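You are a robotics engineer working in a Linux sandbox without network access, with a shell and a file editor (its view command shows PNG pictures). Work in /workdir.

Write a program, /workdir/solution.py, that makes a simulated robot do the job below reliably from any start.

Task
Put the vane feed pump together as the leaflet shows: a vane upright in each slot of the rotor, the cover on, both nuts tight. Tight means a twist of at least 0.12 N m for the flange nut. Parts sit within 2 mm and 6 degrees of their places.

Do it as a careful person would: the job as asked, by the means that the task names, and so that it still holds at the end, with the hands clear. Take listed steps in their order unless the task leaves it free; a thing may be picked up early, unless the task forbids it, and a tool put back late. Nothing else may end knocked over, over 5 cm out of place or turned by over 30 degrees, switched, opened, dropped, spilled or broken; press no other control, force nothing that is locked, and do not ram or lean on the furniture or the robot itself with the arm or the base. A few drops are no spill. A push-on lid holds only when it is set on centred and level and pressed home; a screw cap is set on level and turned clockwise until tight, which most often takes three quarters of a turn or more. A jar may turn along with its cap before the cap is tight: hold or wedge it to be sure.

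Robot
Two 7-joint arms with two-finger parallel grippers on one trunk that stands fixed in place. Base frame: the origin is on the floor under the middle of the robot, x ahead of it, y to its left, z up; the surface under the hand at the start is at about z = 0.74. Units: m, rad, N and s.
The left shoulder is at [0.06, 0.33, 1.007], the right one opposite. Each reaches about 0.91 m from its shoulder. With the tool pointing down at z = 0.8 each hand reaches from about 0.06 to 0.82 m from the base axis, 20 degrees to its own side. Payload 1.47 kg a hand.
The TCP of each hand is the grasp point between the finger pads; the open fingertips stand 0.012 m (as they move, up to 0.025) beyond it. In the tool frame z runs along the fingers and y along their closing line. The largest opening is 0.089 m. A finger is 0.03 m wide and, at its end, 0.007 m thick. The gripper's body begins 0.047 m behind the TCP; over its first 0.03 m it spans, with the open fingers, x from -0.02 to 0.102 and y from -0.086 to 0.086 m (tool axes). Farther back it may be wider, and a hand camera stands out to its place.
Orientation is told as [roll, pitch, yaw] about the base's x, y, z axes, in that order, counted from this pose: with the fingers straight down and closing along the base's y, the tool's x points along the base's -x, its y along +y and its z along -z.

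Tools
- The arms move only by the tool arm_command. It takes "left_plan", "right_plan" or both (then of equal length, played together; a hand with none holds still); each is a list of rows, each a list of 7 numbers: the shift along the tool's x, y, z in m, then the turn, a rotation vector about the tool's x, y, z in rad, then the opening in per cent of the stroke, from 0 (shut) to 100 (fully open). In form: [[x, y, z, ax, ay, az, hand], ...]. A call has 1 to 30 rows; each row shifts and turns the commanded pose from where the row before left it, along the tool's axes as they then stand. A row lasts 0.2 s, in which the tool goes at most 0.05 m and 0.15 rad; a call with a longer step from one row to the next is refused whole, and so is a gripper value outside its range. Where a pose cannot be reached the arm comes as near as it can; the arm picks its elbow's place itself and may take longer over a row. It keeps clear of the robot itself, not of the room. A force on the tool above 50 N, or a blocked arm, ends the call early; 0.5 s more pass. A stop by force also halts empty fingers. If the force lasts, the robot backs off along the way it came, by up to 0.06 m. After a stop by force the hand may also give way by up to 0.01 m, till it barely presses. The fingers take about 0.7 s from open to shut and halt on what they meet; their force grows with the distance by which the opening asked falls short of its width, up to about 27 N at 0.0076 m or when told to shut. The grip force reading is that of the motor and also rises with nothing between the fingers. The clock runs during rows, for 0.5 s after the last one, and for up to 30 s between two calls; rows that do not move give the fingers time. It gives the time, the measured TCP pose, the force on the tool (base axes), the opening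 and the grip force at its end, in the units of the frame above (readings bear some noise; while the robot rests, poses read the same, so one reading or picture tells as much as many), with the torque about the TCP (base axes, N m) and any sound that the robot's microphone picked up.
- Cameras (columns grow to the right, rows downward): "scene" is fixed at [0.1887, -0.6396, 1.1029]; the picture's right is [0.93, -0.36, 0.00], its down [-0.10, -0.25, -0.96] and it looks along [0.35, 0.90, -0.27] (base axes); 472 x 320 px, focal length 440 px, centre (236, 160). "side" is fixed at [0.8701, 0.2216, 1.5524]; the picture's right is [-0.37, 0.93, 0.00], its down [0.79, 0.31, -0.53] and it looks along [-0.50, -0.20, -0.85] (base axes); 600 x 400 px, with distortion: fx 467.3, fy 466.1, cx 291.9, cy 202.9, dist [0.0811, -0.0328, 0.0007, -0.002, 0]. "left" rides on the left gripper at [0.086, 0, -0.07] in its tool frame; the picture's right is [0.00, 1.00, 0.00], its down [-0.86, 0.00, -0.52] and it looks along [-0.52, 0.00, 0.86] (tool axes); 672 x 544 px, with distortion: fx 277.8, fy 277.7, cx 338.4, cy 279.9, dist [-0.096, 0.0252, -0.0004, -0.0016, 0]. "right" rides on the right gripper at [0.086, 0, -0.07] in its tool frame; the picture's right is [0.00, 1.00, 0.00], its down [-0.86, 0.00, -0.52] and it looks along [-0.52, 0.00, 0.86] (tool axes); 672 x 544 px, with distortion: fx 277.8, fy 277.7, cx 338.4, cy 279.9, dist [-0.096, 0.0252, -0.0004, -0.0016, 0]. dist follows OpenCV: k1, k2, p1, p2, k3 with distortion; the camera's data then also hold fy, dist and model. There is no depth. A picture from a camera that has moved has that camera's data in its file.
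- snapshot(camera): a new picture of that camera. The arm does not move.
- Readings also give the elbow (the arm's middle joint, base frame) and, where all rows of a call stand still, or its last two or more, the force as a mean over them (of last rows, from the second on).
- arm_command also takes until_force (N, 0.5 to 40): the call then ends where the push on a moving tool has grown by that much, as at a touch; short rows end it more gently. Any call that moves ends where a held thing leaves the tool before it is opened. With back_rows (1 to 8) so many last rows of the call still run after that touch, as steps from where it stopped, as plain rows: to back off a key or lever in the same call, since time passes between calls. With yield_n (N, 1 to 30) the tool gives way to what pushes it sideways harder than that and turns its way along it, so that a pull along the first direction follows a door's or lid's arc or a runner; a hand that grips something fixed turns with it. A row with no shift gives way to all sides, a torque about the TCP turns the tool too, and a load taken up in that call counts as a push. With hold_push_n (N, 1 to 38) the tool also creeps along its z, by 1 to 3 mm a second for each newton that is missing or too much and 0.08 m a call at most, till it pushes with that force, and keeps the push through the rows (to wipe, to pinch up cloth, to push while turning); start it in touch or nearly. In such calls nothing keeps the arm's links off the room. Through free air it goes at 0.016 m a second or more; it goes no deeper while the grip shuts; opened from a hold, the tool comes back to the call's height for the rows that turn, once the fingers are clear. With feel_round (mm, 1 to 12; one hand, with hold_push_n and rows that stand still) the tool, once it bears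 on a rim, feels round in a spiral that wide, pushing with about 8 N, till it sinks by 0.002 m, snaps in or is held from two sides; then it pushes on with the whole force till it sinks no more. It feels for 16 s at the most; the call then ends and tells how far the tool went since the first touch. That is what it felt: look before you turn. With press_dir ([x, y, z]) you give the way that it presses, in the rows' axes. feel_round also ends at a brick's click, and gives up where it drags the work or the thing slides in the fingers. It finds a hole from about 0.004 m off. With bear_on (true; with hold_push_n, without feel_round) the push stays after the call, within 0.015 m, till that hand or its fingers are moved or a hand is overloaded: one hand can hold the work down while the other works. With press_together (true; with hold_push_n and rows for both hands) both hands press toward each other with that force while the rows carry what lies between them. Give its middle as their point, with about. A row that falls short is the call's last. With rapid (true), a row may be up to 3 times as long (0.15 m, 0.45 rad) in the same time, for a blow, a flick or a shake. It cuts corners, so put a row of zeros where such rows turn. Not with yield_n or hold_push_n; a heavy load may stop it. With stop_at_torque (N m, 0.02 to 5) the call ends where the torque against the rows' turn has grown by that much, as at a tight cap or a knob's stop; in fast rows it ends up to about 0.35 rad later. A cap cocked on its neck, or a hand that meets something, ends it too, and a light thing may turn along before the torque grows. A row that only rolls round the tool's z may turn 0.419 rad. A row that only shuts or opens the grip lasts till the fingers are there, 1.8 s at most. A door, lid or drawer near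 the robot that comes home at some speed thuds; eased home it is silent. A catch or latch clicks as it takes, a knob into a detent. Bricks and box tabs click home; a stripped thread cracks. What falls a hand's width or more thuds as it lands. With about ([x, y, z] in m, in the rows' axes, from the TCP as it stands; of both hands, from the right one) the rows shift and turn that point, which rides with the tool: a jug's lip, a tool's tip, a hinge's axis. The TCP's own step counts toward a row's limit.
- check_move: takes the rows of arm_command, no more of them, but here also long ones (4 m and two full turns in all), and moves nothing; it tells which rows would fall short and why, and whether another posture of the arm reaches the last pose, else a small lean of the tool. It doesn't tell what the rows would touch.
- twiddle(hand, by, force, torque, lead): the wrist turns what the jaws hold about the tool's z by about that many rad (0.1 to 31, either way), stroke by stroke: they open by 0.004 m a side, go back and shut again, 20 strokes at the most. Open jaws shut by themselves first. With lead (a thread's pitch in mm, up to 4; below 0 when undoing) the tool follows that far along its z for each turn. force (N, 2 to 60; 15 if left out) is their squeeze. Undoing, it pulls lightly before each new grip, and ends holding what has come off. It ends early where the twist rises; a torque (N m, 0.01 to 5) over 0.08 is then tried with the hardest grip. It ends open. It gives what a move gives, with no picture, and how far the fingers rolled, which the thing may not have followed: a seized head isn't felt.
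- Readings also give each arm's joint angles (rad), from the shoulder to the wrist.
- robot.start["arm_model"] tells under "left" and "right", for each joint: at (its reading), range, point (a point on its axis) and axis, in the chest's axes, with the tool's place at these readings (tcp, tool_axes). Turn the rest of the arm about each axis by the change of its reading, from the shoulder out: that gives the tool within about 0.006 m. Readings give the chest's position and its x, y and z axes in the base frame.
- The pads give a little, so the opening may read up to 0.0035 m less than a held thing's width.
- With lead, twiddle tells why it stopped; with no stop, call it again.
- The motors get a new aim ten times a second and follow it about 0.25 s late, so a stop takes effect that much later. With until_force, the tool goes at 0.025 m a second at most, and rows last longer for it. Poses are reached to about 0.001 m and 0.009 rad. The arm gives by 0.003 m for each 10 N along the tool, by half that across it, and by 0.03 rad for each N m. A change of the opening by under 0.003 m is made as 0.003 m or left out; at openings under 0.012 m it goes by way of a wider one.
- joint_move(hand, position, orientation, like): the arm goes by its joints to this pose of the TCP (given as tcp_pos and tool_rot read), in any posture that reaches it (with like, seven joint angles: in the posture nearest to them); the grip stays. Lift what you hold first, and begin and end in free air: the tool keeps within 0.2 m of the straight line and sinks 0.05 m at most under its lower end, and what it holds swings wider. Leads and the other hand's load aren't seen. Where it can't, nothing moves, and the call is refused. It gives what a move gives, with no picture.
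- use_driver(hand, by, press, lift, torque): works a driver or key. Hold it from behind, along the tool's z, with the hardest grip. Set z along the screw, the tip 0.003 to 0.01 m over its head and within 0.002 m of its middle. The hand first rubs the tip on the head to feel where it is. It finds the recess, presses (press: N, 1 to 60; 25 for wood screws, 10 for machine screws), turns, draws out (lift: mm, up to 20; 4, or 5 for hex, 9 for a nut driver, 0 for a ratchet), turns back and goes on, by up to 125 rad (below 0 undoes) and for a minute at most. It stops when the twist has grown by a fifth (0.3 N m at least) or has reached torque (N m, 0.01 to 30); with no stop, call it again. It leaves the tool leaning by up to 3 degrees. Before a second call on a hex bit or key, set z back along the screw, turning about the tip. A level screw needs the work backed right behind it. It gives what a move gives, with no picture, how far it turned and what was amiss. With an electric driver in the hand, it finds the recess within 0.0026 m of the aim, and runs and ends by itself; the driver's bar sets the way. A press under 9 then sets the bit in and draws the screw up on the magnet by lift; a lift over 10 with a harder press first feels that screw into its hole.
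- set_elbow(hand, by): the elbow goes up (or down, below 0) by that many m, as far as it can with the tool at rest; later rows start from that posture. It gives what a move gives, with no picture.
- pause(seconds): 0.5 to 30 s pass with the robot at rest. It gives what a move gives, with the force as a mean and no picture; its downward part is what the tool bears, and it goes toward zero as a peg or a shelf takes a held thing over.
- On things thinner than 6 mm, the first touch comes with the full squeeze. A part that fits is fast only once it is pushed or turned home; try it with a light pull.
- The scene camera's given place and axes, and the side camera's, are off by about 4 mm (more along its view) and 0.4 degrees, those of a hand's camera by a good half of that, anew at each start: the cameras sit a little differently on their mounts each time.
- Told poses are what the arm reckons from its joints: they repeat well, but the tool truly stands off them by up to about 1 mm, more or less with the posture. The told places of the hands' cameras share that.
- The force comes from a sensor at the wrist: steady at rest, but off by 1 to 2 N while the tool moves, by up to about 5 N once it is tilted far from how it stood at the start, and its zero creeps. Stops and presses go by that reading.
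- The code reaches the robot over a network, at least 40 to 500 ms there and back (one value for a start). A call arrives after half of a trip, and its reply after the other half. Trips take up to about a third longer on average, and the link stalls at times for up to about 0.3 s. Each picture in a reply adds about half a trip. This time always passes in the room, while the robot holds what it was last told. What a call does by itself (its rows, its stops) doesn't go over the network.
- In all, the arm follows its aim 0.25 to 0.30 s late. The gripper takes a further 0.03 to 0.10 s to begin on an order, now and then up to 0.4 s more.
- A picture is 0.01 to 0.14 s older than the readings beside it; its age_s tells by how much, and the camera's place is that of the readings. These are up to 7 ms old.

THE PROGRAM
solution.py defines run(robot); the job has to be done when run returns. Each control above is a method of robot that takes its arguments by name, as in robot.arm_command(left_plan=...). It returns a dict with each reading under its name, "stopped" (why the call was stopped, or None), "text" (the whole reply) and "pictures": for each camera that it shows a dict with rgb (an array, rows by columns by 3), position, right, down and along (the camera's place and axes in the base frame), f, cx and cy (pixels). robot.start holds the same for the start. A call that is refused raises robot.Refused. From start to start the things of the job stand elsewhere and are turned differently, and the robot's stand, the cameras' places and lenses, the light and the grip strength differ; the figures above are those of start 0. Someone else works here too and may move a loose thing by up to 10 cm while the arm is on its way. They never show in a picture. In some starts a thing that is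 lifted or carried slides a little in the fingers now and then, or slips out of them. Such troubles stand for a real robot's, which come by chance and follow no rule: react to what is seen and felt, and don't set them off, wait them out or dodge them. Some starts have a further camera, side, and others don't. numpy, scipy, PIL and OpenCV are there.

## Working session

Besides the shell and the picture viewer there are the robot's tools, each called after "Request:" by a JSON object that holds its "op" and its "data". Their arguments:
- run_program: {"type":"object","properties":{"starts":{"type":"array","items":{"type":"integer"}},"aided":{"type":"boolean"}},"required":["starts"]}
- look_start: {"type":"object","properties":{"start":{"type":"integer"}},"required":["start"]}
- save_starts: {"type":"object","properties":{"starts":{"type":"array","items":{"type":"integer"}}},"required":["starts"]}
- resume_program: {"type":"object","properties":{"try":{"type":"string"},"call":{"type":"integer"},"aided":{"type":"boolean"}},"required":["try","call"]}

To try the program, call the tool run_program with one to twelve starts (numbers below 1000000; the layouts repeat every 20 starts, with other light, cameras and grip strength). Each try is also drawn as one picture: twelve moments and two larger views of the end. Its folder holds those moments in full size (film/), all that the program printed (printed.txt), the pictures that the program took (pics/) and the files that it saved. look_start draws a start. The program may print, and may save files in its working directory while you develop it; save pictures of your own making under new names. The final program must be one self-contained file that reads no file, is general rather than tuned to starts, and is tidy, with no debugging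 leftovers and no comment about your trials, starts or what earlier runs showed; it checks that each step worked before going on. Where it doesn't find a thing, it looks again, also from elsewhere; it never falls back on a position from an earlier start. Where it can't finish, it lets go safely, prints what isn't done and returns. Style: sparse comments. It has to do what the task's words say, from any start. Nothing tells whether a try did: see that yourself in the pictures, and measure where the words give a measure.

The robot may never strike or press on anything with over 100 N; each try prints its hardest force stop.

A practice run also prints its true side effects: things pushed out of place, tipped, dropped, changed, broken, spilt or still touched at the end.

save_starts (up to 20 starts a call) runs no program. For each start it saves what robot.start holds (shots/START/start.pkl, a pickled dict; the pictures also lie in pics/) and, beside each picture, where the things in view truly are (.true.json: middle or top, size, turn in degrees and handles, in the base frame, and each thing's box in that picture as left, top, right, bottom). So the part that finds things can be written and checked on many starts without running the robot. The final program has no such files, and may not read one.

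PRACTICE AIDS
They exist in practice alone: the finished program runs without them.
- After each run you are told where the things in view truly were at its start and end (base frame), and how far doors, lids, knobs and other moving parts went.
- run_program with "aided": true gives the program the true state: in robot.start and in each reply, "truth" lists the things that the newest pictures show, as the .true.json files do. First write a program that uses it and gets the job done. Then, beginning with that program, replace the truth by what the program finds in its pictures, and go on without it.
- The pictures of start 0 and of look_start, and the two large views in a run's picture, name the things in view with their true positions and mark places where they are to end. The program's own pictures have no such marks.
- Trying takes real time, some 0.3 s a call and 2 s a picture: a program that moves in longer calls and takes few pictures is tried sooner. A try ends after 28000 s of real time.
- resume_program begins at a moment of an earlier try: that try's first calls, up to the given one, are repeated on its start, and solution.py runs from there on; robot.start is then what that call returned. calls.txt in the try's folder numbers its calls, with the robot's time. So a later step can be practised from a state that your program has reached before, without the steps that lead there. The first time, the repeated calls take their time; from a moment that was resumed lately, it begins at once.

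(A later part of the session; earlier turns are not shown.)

View /workdir/runs/049_start135/film.png

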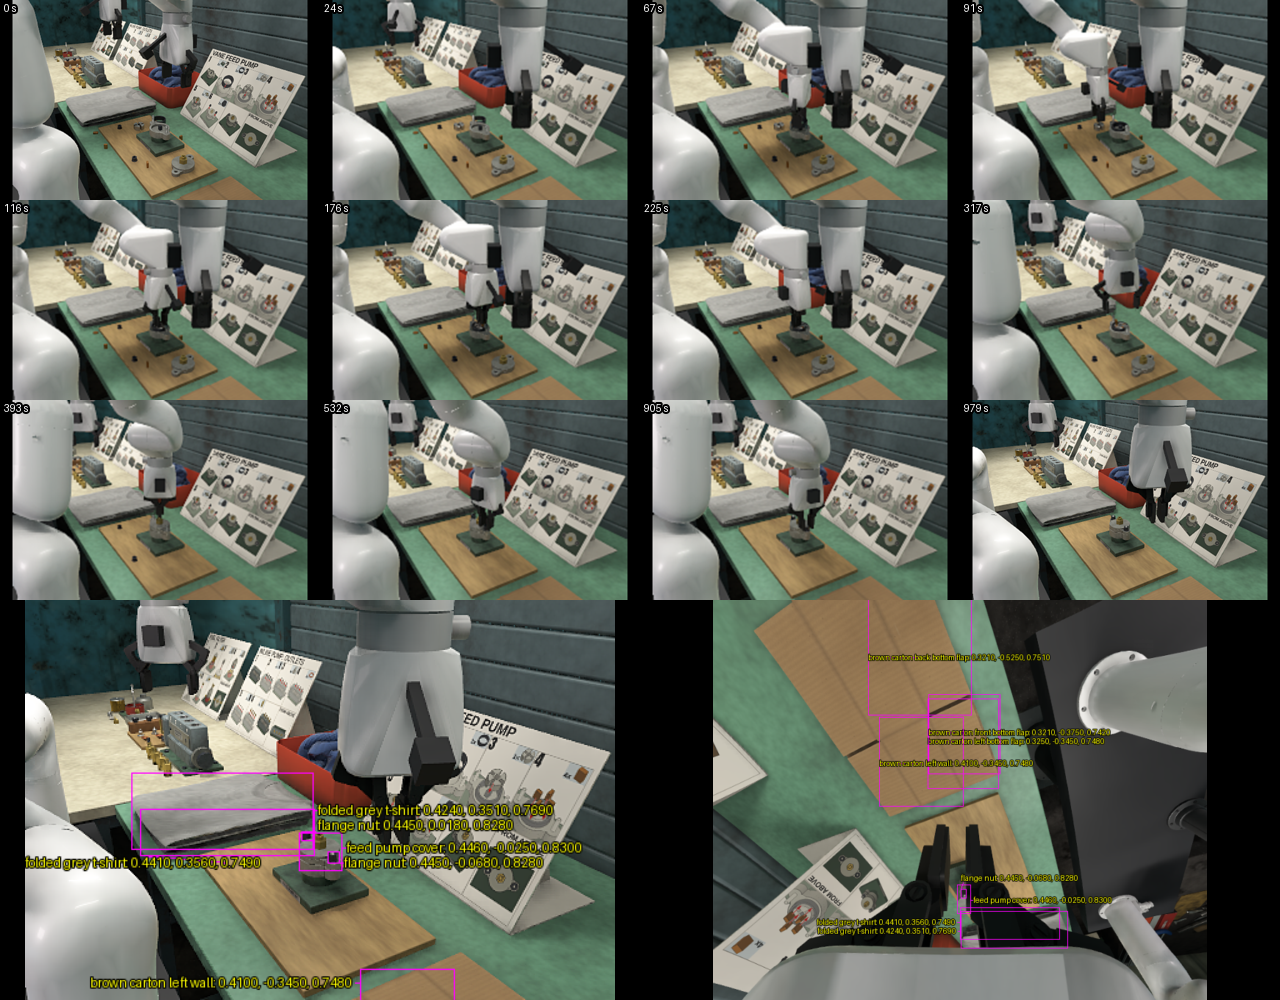

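View /workdir/dev/ev49_0.png

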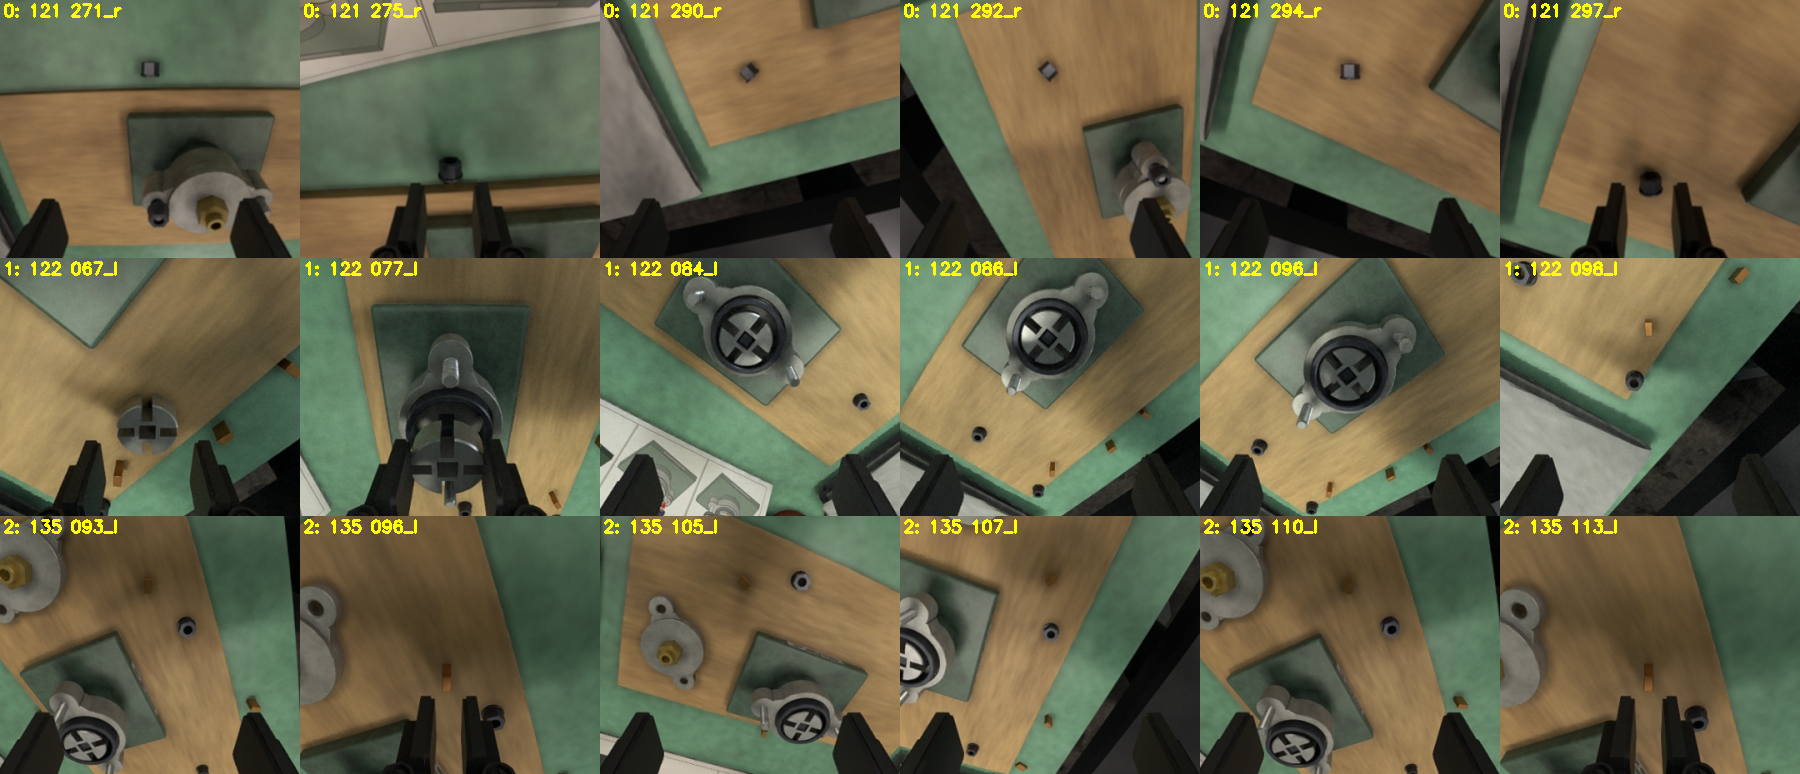

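```bash
cd /workdir; awk 'NR>135' runs/049_start135/calls.txt | awk '{printf "%s:%s:%s  ", $1,$2,substr($4,1,4)} END{print ""}' | fold -w 200; for d in runs/049_*; do echo $d $(wc -l < $d/calls.txt) $(tail -1 $d/calls.txt) tw=$(grep -c twiddle $d/calls.txt); done; grep -n "def " solution.py | sed -n '60,140p'
```

```text
136:229.1:snap  137:230.7:arm_  138:230.8:snap  139:233.2:arm_  140:237.5:arm_  141:237.6:snap  142:239.3:arm_  143:240.9:arm_  144:242.1:arm_  145:243.4:arm_  146:244.6:arm_  147:246.2:arm_  148:248.
2:arm_  149:248.3:snap  150:249.8:arm_  151:252.0:arm_  152:253.2:arm_  153:254.6:arm_  154:255.8:arm_  155:257.1:arm_  156:259.1:arm_  157:261.0:arm_  158:262.2:arm_  159:263.0:arm_  160:265.1:arm_  
161:265.2:snap  162:268.6:arm_  163:274.0:arm_  164:274.1:snap  165:276.5:arm_  166:281.3:arm_  167:281.5:snap  168:283.2:arm_  169:284.8:arm_  170:286.0:arm_  171:287.2:arm_  172:289.3:arm_  173:293.
1:arm_  174:297.7:join  175:299.4:arm_  176:303.2:arm_  177:304.8:arm_  178:306.3:arm_  179:307.6:arm_  180:308.8:arm_  181:309.6:arm_  182:310.9:arm_  183:314.6:join  184:317.5:arm_  185:317.6:snap  
186:320.0:arm_  187:320.1:snap  188:321.8:arm_  189:323.6:arm_  190:324.8:arm_  191:326.0:arm_  192:326.9:arm_  193:328.3:arm_  194:330.4:arm_  195:330.5:snap  196:331.9:arm_  197:333.9:arm_  198:335.
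2:arm_  199:336.4:arm_  200:337.6:arm_  201:338.8:arm_  202:340.8:arm_  203:342.8:arm_  204:344.0:arm_  205:344.8:arm_  206:346.8:arm_  207:346.9:snap  208:349.4:arm_  209:349.5:snap  210:351.6:arm_  
211:353.6:arm_  212:356.3:arm_  213:358.4:arm_  214:360.2:arm_  215:361.5:arm_  216:362.3:arm_  217:364.9:arm_  218:365.0:snap  219:367.2:arm_  220:367.3:snap  221:369.6:arm_  222:372.8:arm_  223:372.
9:snap  224:374.6:arm_  225:377.2:arm_  226:378.5:arm_  227:379.7:arm_  228:381.2:arm_  229:383.8:arm_  230:383.9:snap  231:385.8:arm_  232:389.0:arm_  233:390.0:arm_  234:391.2:arm_  235:392.6:arm_  
236:394.4:arm_  237:395.6:arm_  238:396.4:arm_  239:398.4:arm_  240:398.6:snap  241:401.2:arm_  242:401.2:snap  243:403.4:arm_  244:407.5:arm_  245:407.6:snap  246:409.3:arm_  247:411.1:arm_  248:412.
3:arm_  249:413.5:arm_  250:414.7:arm_  251:416.8:arm_  252:418.3:arm_  253:418.4:snap  254:419.9:arm_  255:422.3:arm_  256:423.6:arm_  257:424.8:arm_  258:426.2:arm_  259:428.5:arm_  260:429.7:arm_  
261:430.5:arm_  262:432.5:arm_  263:432.6:snap  264:435.1:arm_  265:435.2:snap  266:437.6:arm_  267:441.6:arm_  268:441.7:snap  269:443.4:arm_  270:445.2:arm_  271:446.4:arm_  272:447.7:arm_  273:449.
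0:arm_  274:451.2:arm_  275:452.8:arm_  276:452.9:snap  277:454.7:arm_  278:457.0:arm_  279:458.0:arm_  280:459.2:arm_  281:460.4:arm_  282:462.8:arm_  283:464.0:arm_  284:464.8:arm_  285:466.9:arm_  
286:467.0:snap  287:470.3:arm_  288:471.7:arm_  289:473.1:arm_  290:474.9:arm_  291:532.5:twid  292:533.3:arm_  293:591.2:twid  294:592.0:arm_  295:626.7:twid  296:627.5:arm_  297:640.4:twid  298:641.
4:arm_  299:642.7:arm_  300:643.9:arm_  301:645.3:arm_  302:647.4:arm_  303:648.6:arm_  304:649.4:arm_  305:652.2:arm_  306:653.7:arm_  307:655.1:arm_  308:656.9:arm_  309:714.8:twid  310:715.6:arm_  
311:774.7:twid  312:775.5:arm_  313:793.5:twid  314:794.4:arm_  315:810.4:twid  316:811.2:arm_  317:837.6:twid  318:838.6:arm_  319:839.8:arm_  320:841.0:arm_  321:842.2:arm_  322:844.2:arm_  323:845.
4:arm_  324:846.2:arm_  325:848.5:arm_  326:850.2:arm_  327:851.6:arm_  328:853.4:arm_  329:877.6:twid  330:878.4:arm_  331:904.8:twid  332:905.8:arm_  333:907.0:arm_  334:908.3:arm_  335:909.5:arm_  
336:911.6:arm_  337:912.8:arm_  338:913.6:arm_  339:916.2:arm_  340:918.0:arm_  341:919.4:arm_  342:921.2:arm_  343:934.8:twid  344:935.6:arm_  345:967.1:twid  346:968.1:arm_  347:969.4:arm_  348:970.
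6:arm_  349:971.8:arm_  350:973.9:arm_  351:975.2:arm_  352:976.0:arm_  353:979.3:arm_  
runs/049_start121 374 374 1096.5 s arm_command tw=14
runs/049_start122 325 325 936.9 s arm_command tw=13
runs/049_start124 358 358 1201.9 s arm_command tw=20
runs/049_start126 330 330 1132.7 s arm_command tw=14
runs/049_start128 314 314 1015.6 s arm_command tw=14
runs/049_start130 318 318 925.0 s arm_command tw=15
runs/049_start133 313 313 970.3 s arm_command tw=12
runs/049_start134 337 337 1102.6 s arm_command tw=16
runs/049_start135 353 353 979.3 s arm_command tw=13
runs/049_start139 314 314 935.2 s arm_command tw=14
525:def lattice(radius, step, heights=(0.0,)):
533:    def __init__(self, cell):
537:    def points(self, z):
541:    def index(self, points):
545:    def paint(self, image, points, value):
550:    def peaks(self, score, spacing, floor, most):
559:def circle_scores(view, z, radii):
575:def find_housing(views):
587:def find_board(housing, views):
593:def wood_colour(views, board, others):
598:def colour_map(views, heights, others, hidden=()):
615:def disc(radius):
619:def large_patches(mask):
628:def floor_map(board):
632:def clutter_map(colours, board):
655:def blob_scores(views, heights, others, look):
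664:def spins(period, step):
668:def attitudes(shape):
678:def resting(shape, rot, xy, floor):
682:def resting_poses(shape, xy, heights):
701:def slides(shape, seats):
706:def seated_poses(shape, seats):
716:def best_views(views, point, others, most):
721:def overlap(part, solids):
727:def beside_edges(view, bodies):
738:def tints(part, views, others):
753:def colour_misfit(part, views, others, least=0.75):
763:def standing_out(part, views, others):
771:def find_in_hand(shape, held, view, others):
773:    def merit(body):
778:    def fit(pose):
801:    def __init__(self, robot, hand):
813:    def read(self, reply):
820:    def shift_frame(self, shift):
824:    def bearing(self, pos):
827:    def roll(self, pose, near=PI):
834:    def twist(self):
838:    def upright(self, pos, roll):
841:    def stretch(self, pose):
847:    def slew(self, pose):
852:    def effort(self, pose):
863:    def line(self, start, goal, step, near):
875:    def path(self, goals, step):
884:    def rows(self, poses):
888:    def command(self, poses, **options):
893:    def track(self, aim):
902:    def holds(self, width):
905:    def at(self, pose):
908:    def move(self, *goals, step=0.04, rest=0, **options):
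919:    def travel(self, goal):
921:        def raised(pose):
936:    def rise(self, ahead=0.0):
942:    def creep(self, goal, force=5, step=3 * MM):
946:    def descend(self, goal, height, force=5):
953:    def feel(self):
957:    def rub(self, shift):
962:    def repose(self, pose, like):
974:    def turn_level(self, pose):
985:    def turn_down(self, roll=PI):
993:    def straighten(self):
1001:    def twiddle(self, by, force=15, torque=TORQUE):
1010:    def open(self, width):
1014:    def grip(self, width):
1018:    def look(self):
1021:    def park(self):
1042:    def __init__(self, robot):
1049:    def fixed(self):
1053:    def to_fit(self):
1056:    def bodies(self, but=None):
1059:    def fitted_part(self, shape):
1062:    def use(self, arm):
1067:    def posture_cost(self, arm, tool):
1073:    def hand_for(self, pos):
1080:    def look_from(self, arm, xy, z, yaw):
1090:    def look_at(self, arm, spot):
1096:    def tour(self, arm, stations):
1102:    def find_housing(self):
1111:    def register(self, arm, views):
1129:    def explore(self):
1147:    def missing(self, shape):
1150:    def seats(self, shape):
```

```bash
cd /workdir; sed -n 795,1040p solution.py
```

```text
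SWING_Z = HOUSING_Z + 0.17
WRIST = 0.247
TORQUE, PITCH = 0.18, 1.25 * MM


class Arm:
    def __init__(self, robot, hand):
        self.robot, self.hand = robot, hand
        self.side = 1 if hand == "left" else -1
        start = robot.start
        chest = Pose(start["chest position"], np.array(start["chest axes"]).T)
        self.shoulder = chest @ start["arm_model"][hand]["point"][0]
        self.mount, self.bias, self.wood = CAMERA, np.zeros(3), np.zeros(3)
        self.opening = self.asked = 100.0
        self.parked, self.load = False, None
        self.read(start)
        self.aim = self.pose

    def read(self, reply):
        rot = Rotation.from_euler("xyz", reply[self.hand + "_tool_rot"]).as_matrix() @ TOOL_DOWN
        self.pose = Pose(reply[self.hand + "_tcp_pos"] + self.bias, rot)
        self.width = reply[self.hand + "_width"]
        self.joints = np.array(reply[self.hand + "_joint angles"])
        self.halted = bool(reply["stopped"]) or "stopped in row" in reply["text"]

    def shift_frame(self, shift):
        self.bias = self.bias + shift
        self.pose, self.aim = self.pose.moved(*shift), self.aim.moved(*shift)

    def bearing(self, pos):
        return math.atan2(pos[1] - self.shoulder[1], pos[0] - self.shoulder[0])

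    def roll(self, pose, near=PI):
        """The last joint's angle for a pose, roughly: 0 and 2 pi lie at its two stops."""
        level = turn(*-swing(-UP, pose.rot[:, 2])) @ pose.rot @ TOOL_DOWN
        roll = self.side * (math.atan2(level[1, 0], level[0, 0]) - self.bearing(pose.pos))
        return near + (roll - near + PI) % (2 * PI) - PI

    @property
    def twist(self):
        """How far the first joint has wandered from the line of the arm."""
        return abs(self.joints[0] + self.side * self.bearing(self.pose.pos))

    def upright(self, pos, roll):
        return pointing_down(pos, self.bearing(pos) + self.side * roll)

    def stretch(self, pose):
        """Distance from the shoulder to the wrist."""
        axis = pose.rot[:, 2]
        span = pose.pos - WRIST * axis - self.shoulder
        return np.linalg.norm(span - 0.076 * unit(span - (span @ axis) * axis))

    def slew(self, pose):
        """How far a level tool points away from the line of the arm, positive across the body."""
        heading = math.atan2(pose.rot[1, 2], pose.rot[0, 2])
        return -self.side * ((heading - self.bearing(pose.pos) + PI) % (2 * PI) - PI)

    def effort(self, pose):
        """A cost for the posture that this pose needs; infinite if it is out of reach."""
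        lean, stretch, roll = PI - pose.tilt, self.stretch(pose), abs(self.roll(pose) - PI)
        if lean > 1.2:
            slew = abs(self.slew(pose))
            cost, able = 4 * abs(slew - 0.9), 0.6 < slew < 1.25
        else:
            cramped = apart(pose @ (0, 0, -WRIST), self.shoulder) < 0.22
            cost, able = 0.15 * roll, lean < 0.95 and roll < PI - 0.25 - 1.3 * lean and not cramped
        return cost + 25 * max(stretch - 0.57, 0) if able and stretch < 0.638 else np.inf

    def line(self, start, goal, step, near):
        """Poses from start to goal, turning the way that keeps the last joint off its stops."""
        rolls = np.array([self.roll(start, near), self.roll(goal)])
        yaws = np.array([self.bearing(start.pos), self.bearing(goal.pos)]) + self.side * rolls
        leans = swing(-UP, start.rot[:, 2]), swing(-UP, goal.rot[:, 2])
        angle = abs(yaws[1] - yaws[0]) + np.linalg.norm(leans[1] - leans[0])
        n = max(1, math.ceil(max(np.linalg.norm(goal.pos - start.pos) / step, angle / 0.145)))
        return [Pose(start.pos + f * (goal.pos - start.pos),
                     turn(*(leans[0] + f * (leans[1] - leans[0])))
                     @ turn(z=yaws[0] + f * (yaws[1] - yaws[0])) @ TOOL_DOWN)
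                for f in np.arange(1, n + 1) / n]

    def path(self, goals, step):
        poses, near = [self.aim], self.joints[6] + PI
        for goal in goals:
            if len(poses) > 1:
                poses.append(poses[-1])
            poses += self.line(poses[-1], goal, step, near)
            near = PI
        return poses

    def rows(self, poses):
        steps = [a.inv() @ b for a, b in zip(poses, poses[1:])]
        return [[*map(float, s.pos), *map(float, rotvec(s.rot)), self.opening] for s in steps]

    def command(self, poses, **options):
        self.asked = self.opening
        self.read(self.robot.arm_command(**{self.hand + "_plan": self.rows(poses)}, **options))
        self.track(poses[-1])

    def track(self, aim):
        """Keep the notion of the commanded pose in step with the readings, and mind what is held."""
        off = aim.inv() @ self.pose
        self.aim = Pose(self.pose.pos if self.halted or np.linalg.norm(off.pos) > 2.5 * MM else aim.pos,
                        self.pose.rot if np.linalg.norm(rotvec(off.rot)) > 0.02 else aim.rot)
        if self.load and not self.holds(self.load):
            self.load = None
            raise Slip

    def holds(self, width):
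        return 0.55 * width - MM < self.width < width + 2.5 * MM

    def at(self, pose):
        return np.abs(departure(pose, self.pose) * (1, 1, 1, 0.08, 0.08, 0.08)).max() < 5 * MM

    def move(self, *goals, step=0.04, rest=0, **options):
        """Go through the goals; False if the move was stopped on the way."""
        self.parked = False
        poses = self.path(goals, step)
        poses = [self.aim] * (self.opening != self.asked) + poses + [poses[-1]] * rest
        for i in range(0, len(poses) - 1, 30):
            self.command(poses[i:i + 31], **options)
            if self.halted:
                return False
        return True

    def travel(self, goal):
        """Go to the goal by way of a height that clears the pump; True if the hand got there."""
        def raised(pose):
            return [Pose((*pose.pos[:2], height), pose.rot)] * bool(pose.pos[2] < height - 8 * MM)

        for again in (False, True):
            if goal.tilt > 2 and (again or (self.twist > 1.1 and not self.load)):
                self.straighten()
            height = TRAVEL_Z + 35 * MM * max(math.sin(p.tilt) for p in (self.aim, goal)) ** 2
            over = (raised(goal) + [goal])[0]
            self.move(*raised(self.aim), over, rest=2, step=0.025 if self.load else 0.04)
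            if over is not goal and self.at(over) and not self.move(goal, rest=2, step=0.01, until_force=12):
                return False
            if self.at(goal):
                return True
        return False

    def rise(self, ahead=0.0):
        """Go straight up to the travelling height, or ahead by so much once clear of the loose parts."""
        self.move(self.aim.moved(z=10 * MM), step=5 * MM)
        top = Pose((*self.aim.pos[:2], max(self.aim.pos[2] + 20 * MM, TRAVEL_Z)), self.aim.rot)
        self.move(*[self.aim.moved(z=40 * MM)] * bool(ahead), top.moved(x=ahead))

    def creep(self, goal, force=5, step=3 * MM):
        """Go slowly to the goal or to a touch; False at a touch."""
        return self.move(goal, step=step, until_force=force)

    def descend(self, goal, height, force=5):
        """Come straight down on the goal, taking out at this height what the arm strays sideways."""
        if not self.creep(goal.moved(z=height + 3 * MM)):
            return False
        goal = goal.moved(*(goal.pos - self.pose.pos) * (0.8, 0.8, 0))
        return self.move(goal.moved(z=height), goal, step=3 * MM, until_force=force)

    def feel(self):
        self.command([self.aim] * 3, hold_push_n=10, feel_round=3)
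        self.aim = Pose(self.pose.pos, self.aim.rot)

    def rub(self, shift):
        """Go sideways by this shift while bearing on what is under the fingertips."""
        self.command(self.path([self.aim, self.aim.moved(*shift)], 2 * MM), hold_push_n=4)
        self.aim = Pose(self.pose.pos, self.aim.rot)

    def repose(self, pose, like):
        """Change over to the posture nearest to these joint angles, high above the bench."""
        angles = Rotation.from_matrix(pose.rot @ TOOL_DOWN).as_euler("xyz")
        try:
            self.read(self.robot.joint_move(hand=self.hand, position=(pose.pos - self.bias).tolist(),
                                            orientation=angles.tolist(), like=[float(q) for q in like]))
        except self.robot.Refused:
            return False
        self.aim = self.pose
        self.track(self.pose)
        return not self.halted

    def turn_level(self, pose):
        """Bring the tool level above the pose, with the wrist on top so that the forearm stays high."""
        way, azimuth = np.sign(self.slew(pose)), -self.side * self.bearing(pose.pos)
        like = [azimuth + 0.3 * way, 1.0, -0.8 * way, 2.0, 2.3 * way, 1.95, -2.5 * way]
        high = Pose((*pose.pos[:2], SWING_Z), pose.rot)
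        for roll in (PI, PI - way):
            if self.travel(self.upright(high.pos, roll)) and self.repose(high.turned(y=-0.05), like):
                return self.joints[5] > 0.3
            self.turn_down()
        return False

    def turn_down(self, roll=PI):
        """Bring the tool to point down, in the arm's plainest posture."""
        pose = self.upright((*self.aim.pos[:2], SWING_Z), roll)
        if abs(self.aim.pos[2] - SWING_Z) > 5 * MM:
            self.move(Pose(pose.pos, self.aim.rot))
        if not self.repose(pose, [-self.side * self.bearing(pose.pos), 0.2, 0.0, 1.7, 0.0, 1.4, roll - PI]):
            self.move(pose)

    def straighten(self):
        """Untwist the arm, at the distance where its upper arm stands upright and the hand swings least."""
        roll = float(np.clip(self.roll(self.aim, self.joints[6] + PI), 0.8, 2 * PI - 0.8))
        spot = self.shoulder[:2] + (0.36, -0.2 * self.side)
        self.move(Pose((*self.aim.pos[:2], max(self.aim.pos[2], SWING_Z)), self.aim.rot),
                  self.upright((*spot, SWING_Z), roll))
        self.turn_down(roll)

    def twiddle(self, by, force=15, torque=TORQUE):
        """Turn the nut between the fingers; tells why that stopped, if it did."""
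        lead = math.copysign(PITCH / MM, by)
        reply = self.robot.twiddle(hand=self.hand, by=float(by), force=force, torque=torque, lead=lead)
        self.read(reply)
        self.open(self.width)
        self.aim, self.asked = self.pose, self.opening
        return reply["stopped"] or ""

    def open(self, width):
        """Ask for this opening from the next move on."""
        self.opening, self.load = float(np.clip(100 * width / STROKE, 0, 100)), None

    def grip(self, width):
        self.open(width)
        self.command([self.aim] * 3)

    def look(self):
        return View(self.robot.snapshot(camera=self.hand)["pictures"][self.hand], self)

    def park(self):
        if not self.parked:
            roll = float(np.clip(self.joints[6] + PI, 0.8, 2 * PI - 0.8))
            self.travel(self.upright(self.shoulder + (0.27, 0.03 * self.side, 0.03), roll))
            self.parked = True


# ---------------------------------------------------------------- the bench

KIT = {COVER: 1, RING: 1, ROTOR: 1, NUT: 2, VANE: 4}
SURE, CLEAR = 0.55, 0.72

# Camera places from the housing (y toward the arm's own side), the TCP's height over it, and the tool's yaw.
STATIONS = [(-0.15, 0.14, 0.12, 0.3), (-0.11, 0.0, 0.08, 0.3), (0.0, -0.08, 0.08, 1.57),
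            (0.09, 0.0, 0.08, 3.14), (0.09, 0.15, 0.12, 3.14)]
FAR_STATIONS = [(0.05, 0.27, 0.17, 2.6), (0.0, 0.08, 0.15, 1.57), (-0.1, 0.27, 0.17, 1.2), (-0.2, 0.05, 0.17, 0.6)]


class Bench:
    """Where the housing, the board and the parts are, in a frame that both arms are registered to."""
```

```bash
cd /workdir; sed -n 1150,1560p solution.py
```

```text
    def seats(self, shape):
        """The free places of a kind of part in the pump, if it is that part's turn."""
        housing = self.housing.pose
        middle = housing.along(z=STACK / 2 - BORE_DEPTH)
        if shape not in self.to_fit[:1]:
            places = []
        elif shape is VANE:
            slots = [self.fitted_part(ROTOR).pose.turned(z=k * PI / 2) for k in range(4)]
            places = [s.along(x=VANE_R - 0.5 * MM * (s.rot[:, 0] @ housing.rot[:, 0] > 0.7)) for s in slots]
        elif shape is NUT:
            places = [housing.along(y=side * STUD_Y, z=NUT_SEAT) for side in (1, -1)]
        else:
            places = [{RING: middle, ROTOR: middle.along(x=SHAFT_X), COVER: housing.along(z=COVER_GAP)}[shape]]
        return [p for p in places if all(apart(p.pos, b.pos) > 8 * MM for b in self.fitted if b.shape is shape)]

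    def best_fit(self, shape, poses, views, slack):
        """The part as it shows best, starting from these poses, with less support for what speaks against it."""
        others, big = self.bodies(), shape not in SMALL
        solids = others + [Body(BOARD, self.board)]
        bare = views if slack is IN_SEAT else [beside_edges(view, solids) for view in views]
        shifts = lattice(0 if slack is IN_SEAT else (10 if big else 5) * MM, MM)
        tried = sorted((search(shape, pose, shifts, bare[:3], others) for pose in poses), key=lambda t: -t[0])[:60]
        tried.sort(key=lambda t: t[0] * (3 * overlap(Body(shape, t[1]), solids) - 1))
        parts = [refine(shape, pose, bare, others, slack, (5, 4) * big + (3, 2, 2, 1.5)) for _, pose in tried[:6]]
        for part in parts:
            edge_on = big and all(abs(unit(view.camera.pos - part.pos) @ part.pose.rot[:, 2]) < 0.15 for view in views)
            missed = sum(np.linalg.norm(part.pos - pos) < 4 * MM for pos in self.phantoms)
            part.support -= (3 * overlap(part, solids) + colour_misfit(part, views, others)
                             + 0.2 * edge_on + 0.1 * (len(views) == 1) + 0.08 * missed)
            part.leaning = slack in (LEANING, COCKED)
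        return clearest(parts)

    def fit_part(self, shape, xy, views):
        """The likeliest of the poses that a part can have at this place."""
        heights = self.heights(ceiling=CARD)
        views = best_views(views, np.array([*xy, heights[FINE.index(xy)] + 7 * MM]), self.bodies(), 4)
        flat, leaning = resting_poses(shape, xy, heights)
        home, stuck = seated_poses(shape, [seat for seat in self.seats(shape) if apart(seat.pos, xy) < shape.radius])
        best, margin = Body(shape, Pose()), 0.1 if shape in SMALL else 0.02
        for poses, slack, lead in ((home, IN_SEAT, 0), (flat, STANDING, 0.1 * bool(home)), (stuck, COCKED, margin),
                                   (leaning, LEANING, margin)):
            if views and poses and best.support < CLEAR:
                part = self.best_fit(shape, poses, views, slack)
                best = part if part.support > best.support + lead * (not best.leaning) else best
        best.support += standing_out(best, views, self.bodies())
        return best

    def suspects(self, shape, views):
        """The places where these views suggest a part of this kind."""
        for look in LOOKS[shape]:
            scores = blob_scores(views, self.heights(ceiling=CARD), self.bodies(), look) * self.searchable
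            yield from GRID.peaks(scores, 12 * MM, 0.25, self.missing(shape) + 2)
        yield from (seat.pos[:2] for seat in self.seats(shape))

    def spot(self, views):
        """Look in these views for the parts whose places are not known."""
        for shape in filter(self.missing, KIT):
            doubtful = []
            for xy in self.suspects(shape, views):
                part = self.fit_part(shape, xy, views)
                (self.accept if part.support > SURE + 0.07 else doubtful.append)(part)
                if not self.missing(shape):
                    break
            for part in sorted(doubtful, key=lambda part: -part.support):
                self.accept(part)

    def accept(self, part):
        """Take a find for a loose part, or keep it as a hint if it is not sure."""
        if any(body.shape is part.shape and apart(body.pos, part.pos) < 7 * MM for body in self.loose):
            return
        if part.support > SURE and self.missing(part.shape):
            self.loose.append(part)
            self.hints = [hint for hint in self.hints if apart(hint.pos, part.pos) > 15 * MM]
        elif part.support > 0.3:
            self.hints.append(part)

    def known(self, shape):
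        return [part for part in self.loose if part.shape is shape]

    def follow_hints(self, shape):
        for _ in range(2):
            hints = [hint for hint in self.hints if hint.shape is shape]
            if hints and not self.known(shape):
                spot = clearest(hints).pos
                self.look_at(self.hand_for((*spot[:2], TRAVEL_Z))[0], spot)
                self.hints = [hint for hint in self.hints if apart(hint.pos, spot) > 15 * MM]

    def find(self, shape):
        """The loose parts of this kind; if none is known, look closely at what may be one, and all round."""
        views = []
        self.follow_hints(shape)
        for stations, arm in itertools.product((STATIONS, FAR_STATIONS), sorted(self.arms, key=lambda a: a.parked)):
            if not self.known(shape):
                views += self.tour(arm, stations)
                self.review(views)
                self.follow_hints(shape)
        return self.known(shape)

    def doubt(self, part):
        self.loose.remove(part)
        self.phantoms.append(part.pos)

    def locate(self, part, views):
        """Measure a part anew; False if the last view does not show it as it was taken to lie."""
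        others, slack = self.bodies(part), LEANING if part.leaning else FLAT
        if views[-1].sees(part.pose @ part.shape.points, self.fixed).mean() < 0.25:
            return True
        pose = resting(part.shape, part.pose.rot, part.pos[:2], part.floor)
        starts = [pose, search(part.shape, pose, lattice(3 * MM, MM), views[-1:], others)[1]]
        seen = clearest(refine(part.shape, start, views[-1:], others, slack, (3, 2, 2, 1.5)) for start in starts)
        if seen.support + standing_out(seen, views[-1:], others) < 0.5:
            self.doubt(part)
            self.review(views[-1:])
            return False
        if len(views) > 1:
            both = clearest(refine(part.shape, start, views, others, slack, (3, 2, 1.5)) for start in starts)
            seen = both if both.support > seen.support - 0.17 else seen
        part.pose = seen.pose
        if part.leaning and part.shape in SMALL:
            self.loose.remove(part)
            anew = self.fit_part(part.shape, part.pos[:2], views)
            self.loose.append(anew if anew.support > max(SURE, seen.support - 0.12) and not anew.leaning else part)
        return part in self.loose

    def review(self, views):
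        """Forget the loose parts that these views show to be gone, and look for them anew."""
        for part in list(self.loose):
            others = self.bodies(part)
            seeing = best_views(views, part.pos, others, 3)
            seen = refine(part.shape, part.pose, seeing, others, KNOWN) if seeing else None
            if seen and seen.support + standing_out(seen, seeing, others) < 0.42:
                self.loose.remove(part)
        self.spot(views)

    def seen_change(self, body, guess, view, slack, *held):
        """The small shift with which this view shows a fixed body; the guess, if it does not show it well."""
        others = [other for other in self.fixed if other is not body and other.shape is not PLATE] + list(held)
        seen = refine(body.shape, guess @ body.pose, [view], others, slack, (3, 2, 2, 1.5))
        return seen.pose @ body.pose.inv() if seen.support > 0.45 else guess

    def measure_vanes(self, view):
        """Note where in its slot this view shows each vane's bronze top; returns how far out each stands."""
        rotor, vanes = self.fitted_part(ROTOR), [body for body in self.fitted if body.shape is VANE]
        change = self.seen_change(rotor, self.seen_change(self.housing, Pose(), view, STANDING), view, IN_SEAT)
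        top = np.array(list(itertools.product(np.linspace(-5.5, 5.5, 23), (-1, 0, 1), [9]))) * MM
        for vane in vanes:
            poses = [vane.pose.along(x=r * MM - apart(vane.pos, rotor.pos)) for r in np.arange(13.5, 20.1, 0.25)]
            warmth = [np.mean(sample(view.image, view.project(change @ pose @ top)) @ (1, 0, -1)) for pose in poses]
            vane.pose = poses[np.argmax(warmth)]
        return {vane: apart(vane.pos, rotor.pos) - VANE_R for vane in vanes}

    def heights(self, but=None, ceiling=np.inf):
        """The top of everything on the bench, seen from above, with the clutter round it cut off at the ceiling."""
        solid = np.zeros(FINE.size, np.float32)
        for top, slab, _ in slabs_upward([Body(BOARD, self.board)] + self.bodies(but)):
            FINE.paint(solid, slab, top)
        clutter = np.minimum(self.clutter, ceiling)[GRID.index(FINE.points(0))]
        return np.maximum(solid, TABLE_Z + clutter, dtype=np.float32)


# ---------------------------------------------------------------- grasps

def stance(part):
    """The frame that grips refer to: the part's own, squared up if it is small and lies on its side."""
    pose = part.pose
    if not (part.lying and part.shape in SMALL):
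        return pose
    axis = unit(pose.rot[:, 2] * (1, 1, 0))
    across = np.cross(UP, axis)
    wide = part.shape is VANE and abs(pose.rot[2, 1]) > abs(pose.rot[2, 0])
    return Pose(pose.pos, np.c_[across, UP, axis] if wide else np.c_[-UP, across, axis])


class Grip:
    """A way to hold a part: the tool's pose in the part's frame, before (pose) and after (hold) it shuts.

    The hand comes from the z of facing, closes along its y and leans by pitch about that line.
    The given point of the part (along the axes of facing) lies at side across the pads and at depth from
    their tips, all in mm. A part that is met askew turns square to the pads.
    """

    def __init__(self, width, facing, point, side, depth, pitch=0.0, skew=0.0, cost=0.0):
        self.width, self.span, self.cost = width * MM, (width + 10 * abs(skew)) * MM, cost
        self.way, rot = facing[:, 2], facing @ TOOL_DOWN @ turn(y=pitch)
        self.hold = Pose(facing @ point * MM - rot @ (side * MM, 0, fingertip(self.width) - depth * MM), rot)
        self.pose = Pose(rot=turn(*self.way * skew)) @ self.hold


SKEWS = [(0, 0), (-0.24, 2.8), (0.24, 2.8)]
PITCHES = (-0.55, -0.3, 0.3, 0.55)


def grips_from_above(shape, pitches=(0.0,)):
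    """Grips on the upper end of an upright part; each table lists choices with their costs."""
    spins = {RING: [(54, a, 0) for a in range(0, 360, 15)],
             ROTOR: [(38.6, a + b, 1.0 * (b > 0)) for a in range(0, 360, 90) for b in (0, 25, 45, 65)],
             VANE: [(6, 0, 0), (6, 180, 0), (11, 90, 3), (11, 270, 3)],
             COVER: [(22, a, 0) for a in range(0, 360, 60)],
             NUT: [(14, a, 0) for a in range(0, 360, 60)]}[shape]
    depths = {RING: [(7.5, 0), (5.5, 1)], ROTOR: [(7, 0), (5, 1)], VANE: [(7.5, 0), (6, 0.5), (4.5, 1.5)],
              COVER: [(11, 0), (8, 1)], NUT: [(7, 0), (5, 1.5)]}[shape]
    sides = {VANE: [(4, 0), (9, 0.3), (-4, 0.5), (-9, 0.8), (13, 2), (-13, 2.5)],
             NUT: [(0, 0), (7, 0.7), (-7, 1), (11, 2), (-11, 2.3), (13, 4), (-13, 4.3)]}.get(shape, [(0, 0)])
    if any(pitches):
        sides = [(0, 0), (10, 1), (-10, 1)]
    top = (0, 0, {COVER: 28.3, NUT: 6}.get(shape, 9))
    choices = itertools.product(spins, depths, sides, SKEWS if shape is NUT else SKEWS[:1], pitches)
    return [Grip(width, turn(z=math.radians(spin)), top, side, depth, pitch, skew, a + b + c + d + 4 * abs(pitch))
            for (width, spin, a), (depth, b), (side, c), (skew, d), pitch in choices]


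def facings(part, quarters):
    """Level frames over a tilted part, the first with x toward its foot; each with the part's extent along its axes."""
    frame = stance(part)
    first = frame.rot.T @ turn(z=math.atan2(-frame.rot[1, 2], -frame.rot[0, 2]))
    turns = [first @ turn(z=k * PI / 2) for k in quarters]
    return [(facing, np.ptp(frame.inv() @ part.corners @ facing, axis=0) / MM) for facing in turns]


def grips_beside_an_end(part, quarter):
    """Grips from above on a lying part that leave one end sticking out beside the pads."""
    sides = [(-13, 0), (-16, 0.5), (-18.5, 2)] if part.shape is VANE else [(-14.5, 0)]
    return [Grip(width, facing, (0, 0, 0), side, min(height / 2 - 1.3, 6), 0, skew, a + b)
            for facing, (_, width, height) in facings(part, [quarter]) for side, a in sides for skew, b in SKEWS]


def pinches(part):
    """Grips on a tilted part with whatever bit of the pads can get at it."""
    points = stance(part).inv() @ (part.pose @ part.shape.bulk) / MM
    for (facing, (_, width, _)), pitch in itertools.product(facings(part, range(4)), (0, *PITCHES)):
        x, _, z = (points @ facing @ TOOL_DOWN @ turn(y=pitch)).T
        for side, depth in itertools.product(range(-18, 19, 2), range(-6, 7)):
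            covered = np.mean((abs(x + side) < 15) & (z < depth - 0.7))
            for skew, cost in SKEWS * bool(covered > 0.12):
                yield Grip(width, facing, (0, 0, 0), side, depth, pitch, skew,
                           cost + 3 * abs(pitch) + 10 * (1 - covered) ** 2)


def grips_from_beneath():
    """Grips on the cover that lies on its back: across its middle, or on an ear."""
    places = [(67.8, a + b, 0, abs(b) / 25) for a in (90, 270) for b in (0, -25, 25)]
    places += [(25, a, x, 2) for a in (90, 270) for x in (-43.1, 43.1)]
    return [Grip(width, turn(z=math.radians(spin)) @ turn(x=PI), (x, 0, 0), side, depth, cost=a + b + c)
            for width, spin, x, a in places for side, b in ((0, 0), (8, 1), (-8, 1)) for depth, c in ((9, 0), (6, 1))]


@functools.lru_cache(None)
def hand_points(narrow, wide):
    """Points on the hand's outside while it opens from narrow to wide."""
    points = []
    for k, box in enumerate(hand_boxes(narrow, wide)):
        step, pad = (2.5 * MM, 0) if k < 4 else (7 * MM, 2 * MM)
        axes = [np.linspace(a - pad, b + pad, int((b - a) / step) + 2) for a, b in box.reshape(3, 2)]
        block = np.stack(np.meshgrid(*axes, indexing="ij"), -1)
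        shell = np.ones(block.shape[:3], bool)
        shell[1:-1, 1:-1, 1:-1] = False
        points.append(block[shell])
    return np.vstack(points)


class Room:
    """How much room the hand has, from a height map grown sideways by several margins (mm)."""
    MARGINS, COSTS = (0, 1, 2, 3, 5), (np.inf, 14, 6, 2.5, 1, 0)

    def __init__(self, heights):
        self.maps = [cv2.dilate(heights, cv2.getStructuringElement(cv2.MORPH_ELLIPSE, (2 * m + 1,) * 2))
                     for m in self.MARGINS]

    def cost(self, tool, narrow, wide, rise=0.0):
        """The cost of having the hand here, and how far it has to stay above, up to rise."""
        points = tool @ hand_points(narrow, wide)
        cells = FINE.index(points)
        overlap = np.array([(heights[cells] - points[:, 2]).max() for heights in self.maps]) + 0.4 * MM
        lift = float(np.clip(overlap[1], 0, rise))
        return self.COSTS[int((overlap <= lift + 1e-4).sum())], lift


@dataclasses.dataclass
class Plan:
    """Take the part with this grip, coming with this opening, and let it go lift above the target.

    Once it is taken, held is the part's pose in the tool frame.
    """
    arm: Arm
    part: Body
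    grip: Grip
    opening: float
    target: Pose = None
    lift: float = 0.0
    cost: float = np.inf
    held: Pose = None

    @property
    def tool(self):
        return stance(self.part) @ self.grip.pose

    def over(self, height=0.0):
        """The tool backed off from the grip till the fingertips are clear of the part, and this much higher."""
        tool, way = self.tool, stance(self.part).rot @ self.grip.way
        depth = ((self.part.corners - tool @ (0, 0, fingertip(self.grip.width))) @ way).max()
        return tool.moved(*way * (depth + 8 * MM)).moved(z=height)


def has_room(bench, plan):
    room = Room(bench.heights(but=plan.part))
    return plan.part in bench.loose and room.cost(plan.tool, plan.grip.width, plan.opening, MM)[0] < np.inf


def ways_to_take(bench, room, part, grips):
    frame = stance(part)
    for grip in grips:
        tool = frame @ grip.pose
        postures = [bench.posture_cost(arm, tool) if tool.tilt > 2.2 else np.inf for arm in bench.arms]
        if min(postures) < np.inf:
            openings = [(grip.span + 8 * MM, 0), (grip.span + 5 * MM, 1.5)] if grip.width else [(0.0, 0)]
            crowding, opening = min((room.cost(tool, grip.width, wide)[0] + cost, wide) for wide, cost in openings)
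            for arm, posture in zip(bench.arms, postures):
                yield Plan(arm, part, grip, opening, cost=crowding + posture + grip.cost + 0.7 * arm.parked)


def plan_move(bench, part, grips, targets, rise=0.0):
    """The best way to take a part to one of the target poses, or None."""
    room, best, least = Room(bench.heights(but=part)), None, np.inf
    for plan in sorted(ways_to_take(bench, room, part, grips), key=lambda plan: plan.cost):
        arm, grip = plan.arm, plan.grip
        if plan.cost >= least:
            break
        roll = arm.roll(plan.tool)
        for target in targets:
            tool = target @ grip.hold
            way = 0.1 * abs(arm.roll(tool) - roll) + 2 * apart(target.pos, part.pos)
            cost = plan.cost + bench.posture_cost(arm, tool) + way
            if cost < least:
                crowding, lift = room.cost(tool, grip.width, min(grip.width + 5 * MM, plan.opening), rise)
                if cost + crowding < least:
                    least = cost + crowding
                    best = dataclasses.replace(plan, target=target, lift=lift, cost=least)
    return best


def perches(bench, shape):
    """Places to stand a small part on top of the pump, which is high enough for a level hand."""
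    if shape is VANE:
        base, spots = bench.fitted_part(ROTOR).pose, [(13.3, 45 + 90 * k, 9) for k in range(4)]
    else:
        base, spots = bench.housing.pose.along(z=COVER_GAP), [(23.5, a, 14.3) for a in (-30, 0, 30, 150, 180, 210)]
    points = [base @ (turn(z=math.radians(a)) @ (r * MM, 0, z * MM)) for r, a, z in spots]
    return [resting(shape, rot, point[:2], point[2]) for point in points for rot in spins(360, 10)
            if all(apart(point, body.pos) > 15 * MM for body in bench.loose if body.top > HOUSING_Z)]


def clearings(bench, part, rot):
    """The part, turned about the vertical from rot, at the most open places on the board."""
    space = ndimage.distance_transform_edt(np.abs(bench.heights(but=part) - BOARD_Z) < MM) * FINE.cell
    places = FINE.peaks(space, 25 * MM, min(part.shape.radius + 8 * MM, 0.9 * space.max()), 4)
    return [resting(part.shape, spin @ rot, xy, BOARD_Z) for xy in places for spin in spins(360, 30)]


def plan_fit(bench, part):
    if part.upright:
        ways = spins(360, {RING: 15, ROTOR: 90, NUT: 30}.get(part.shape, 180))
        targets = [seat @ Pose(rot=way) for seat in bench.seats(part.shape) for way in ways]
        rise = {ROTOR: 9 * MM, VANE: 10 * MM}.get(part.shape, 0.0)
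        return plan_move(bench, part, grips_from_above(part.shape), targets, rise)


def plan_stand(bench, part):
    """Take a lying part so that one end sticks out beside the pads, and stand it on that end."""
    if not part.lying or part.leaning or part.shape not in SMALL:
        return None
    targets = perches(bench, part.shape)
    plans = [plan_move(bench, part, grips_beside_an_end(part, 0), targets)]
    if part.shape is VANE:
        plans.append(plan_move(bench, part, grips_beside_an_end(part, 2), [t.turned(x=PI) for t in targets]))
    return cheapest(plans)


def plan_topple(bench, part):
    """Take a nut that is on its head with a leaning hand, and put it down leaning the other way, on its side."""
    if part.shape is not NUT or part.upright or part.lying:
        return None
    plans = []
    for (facing, (_, width, _)), way in itertools.product(facings(part, range(4)), (1, -1)):
        grips = [Grip(width, facing, (0, 0, 0), -way * side, depth, 0.5 * way, cost=cost)
                 for side, depth, cost in ((0, 6, 0), (8, 0, 3))]
        rot = part.pose.rot @ turn(*facing[:, 1] * -1.12 * way)
        plans.append(plan_move(bench, part, grips, clearings(bench, part, rot), 10 * MM))
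    return cheapest(plans)


def plan_lay(bench, part):
    """Pinch the highest edge of a round part that is on its rim or its back, and lay it over till it falls flat."""
    if part.upright or part.shape in SMALL:
        return None
    thickness, middle, radius = {RING: (17, 0, 27), ROTOR: (18, 0, 19.1), COVER: (14.3, 7.15, 33.9)}[part.shape]
    way = unit(part.pose.rot[2] * (1, 1, 0))
    grips = [Grip(thickness, np.c_[np.cross(face * UP, way), face * UP, way], (0, face * middle, radius), 0, 13)
             for face in (1, -1)]
    return plan_move(bench, part, grips, clearings(bench, part, turn(*np.cross(way, UP) * 0.75)), 4 * MM)


def plan_shift(bench, part):
    """Take a part out of a tight spot in whatever way it can be held, and put it in the open."""
    choices = []
    if part.upright:
        grips = grips_from_above(part.shape) + grips_from_above(part.shape, PITCHES)
        choices.append((grips, clearings(bench, part, np.eye(3))))
    elif part.shape is COVER:
        targets = [pose for pose in clearings(bench, part, turn(y=PI - 0.35)) if pose.rot[0, 2] < -0.2]
        choices.append((grips_from_beneath(), targets))
    if not choices or (part.leaning and part.shape in SMALL):
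```

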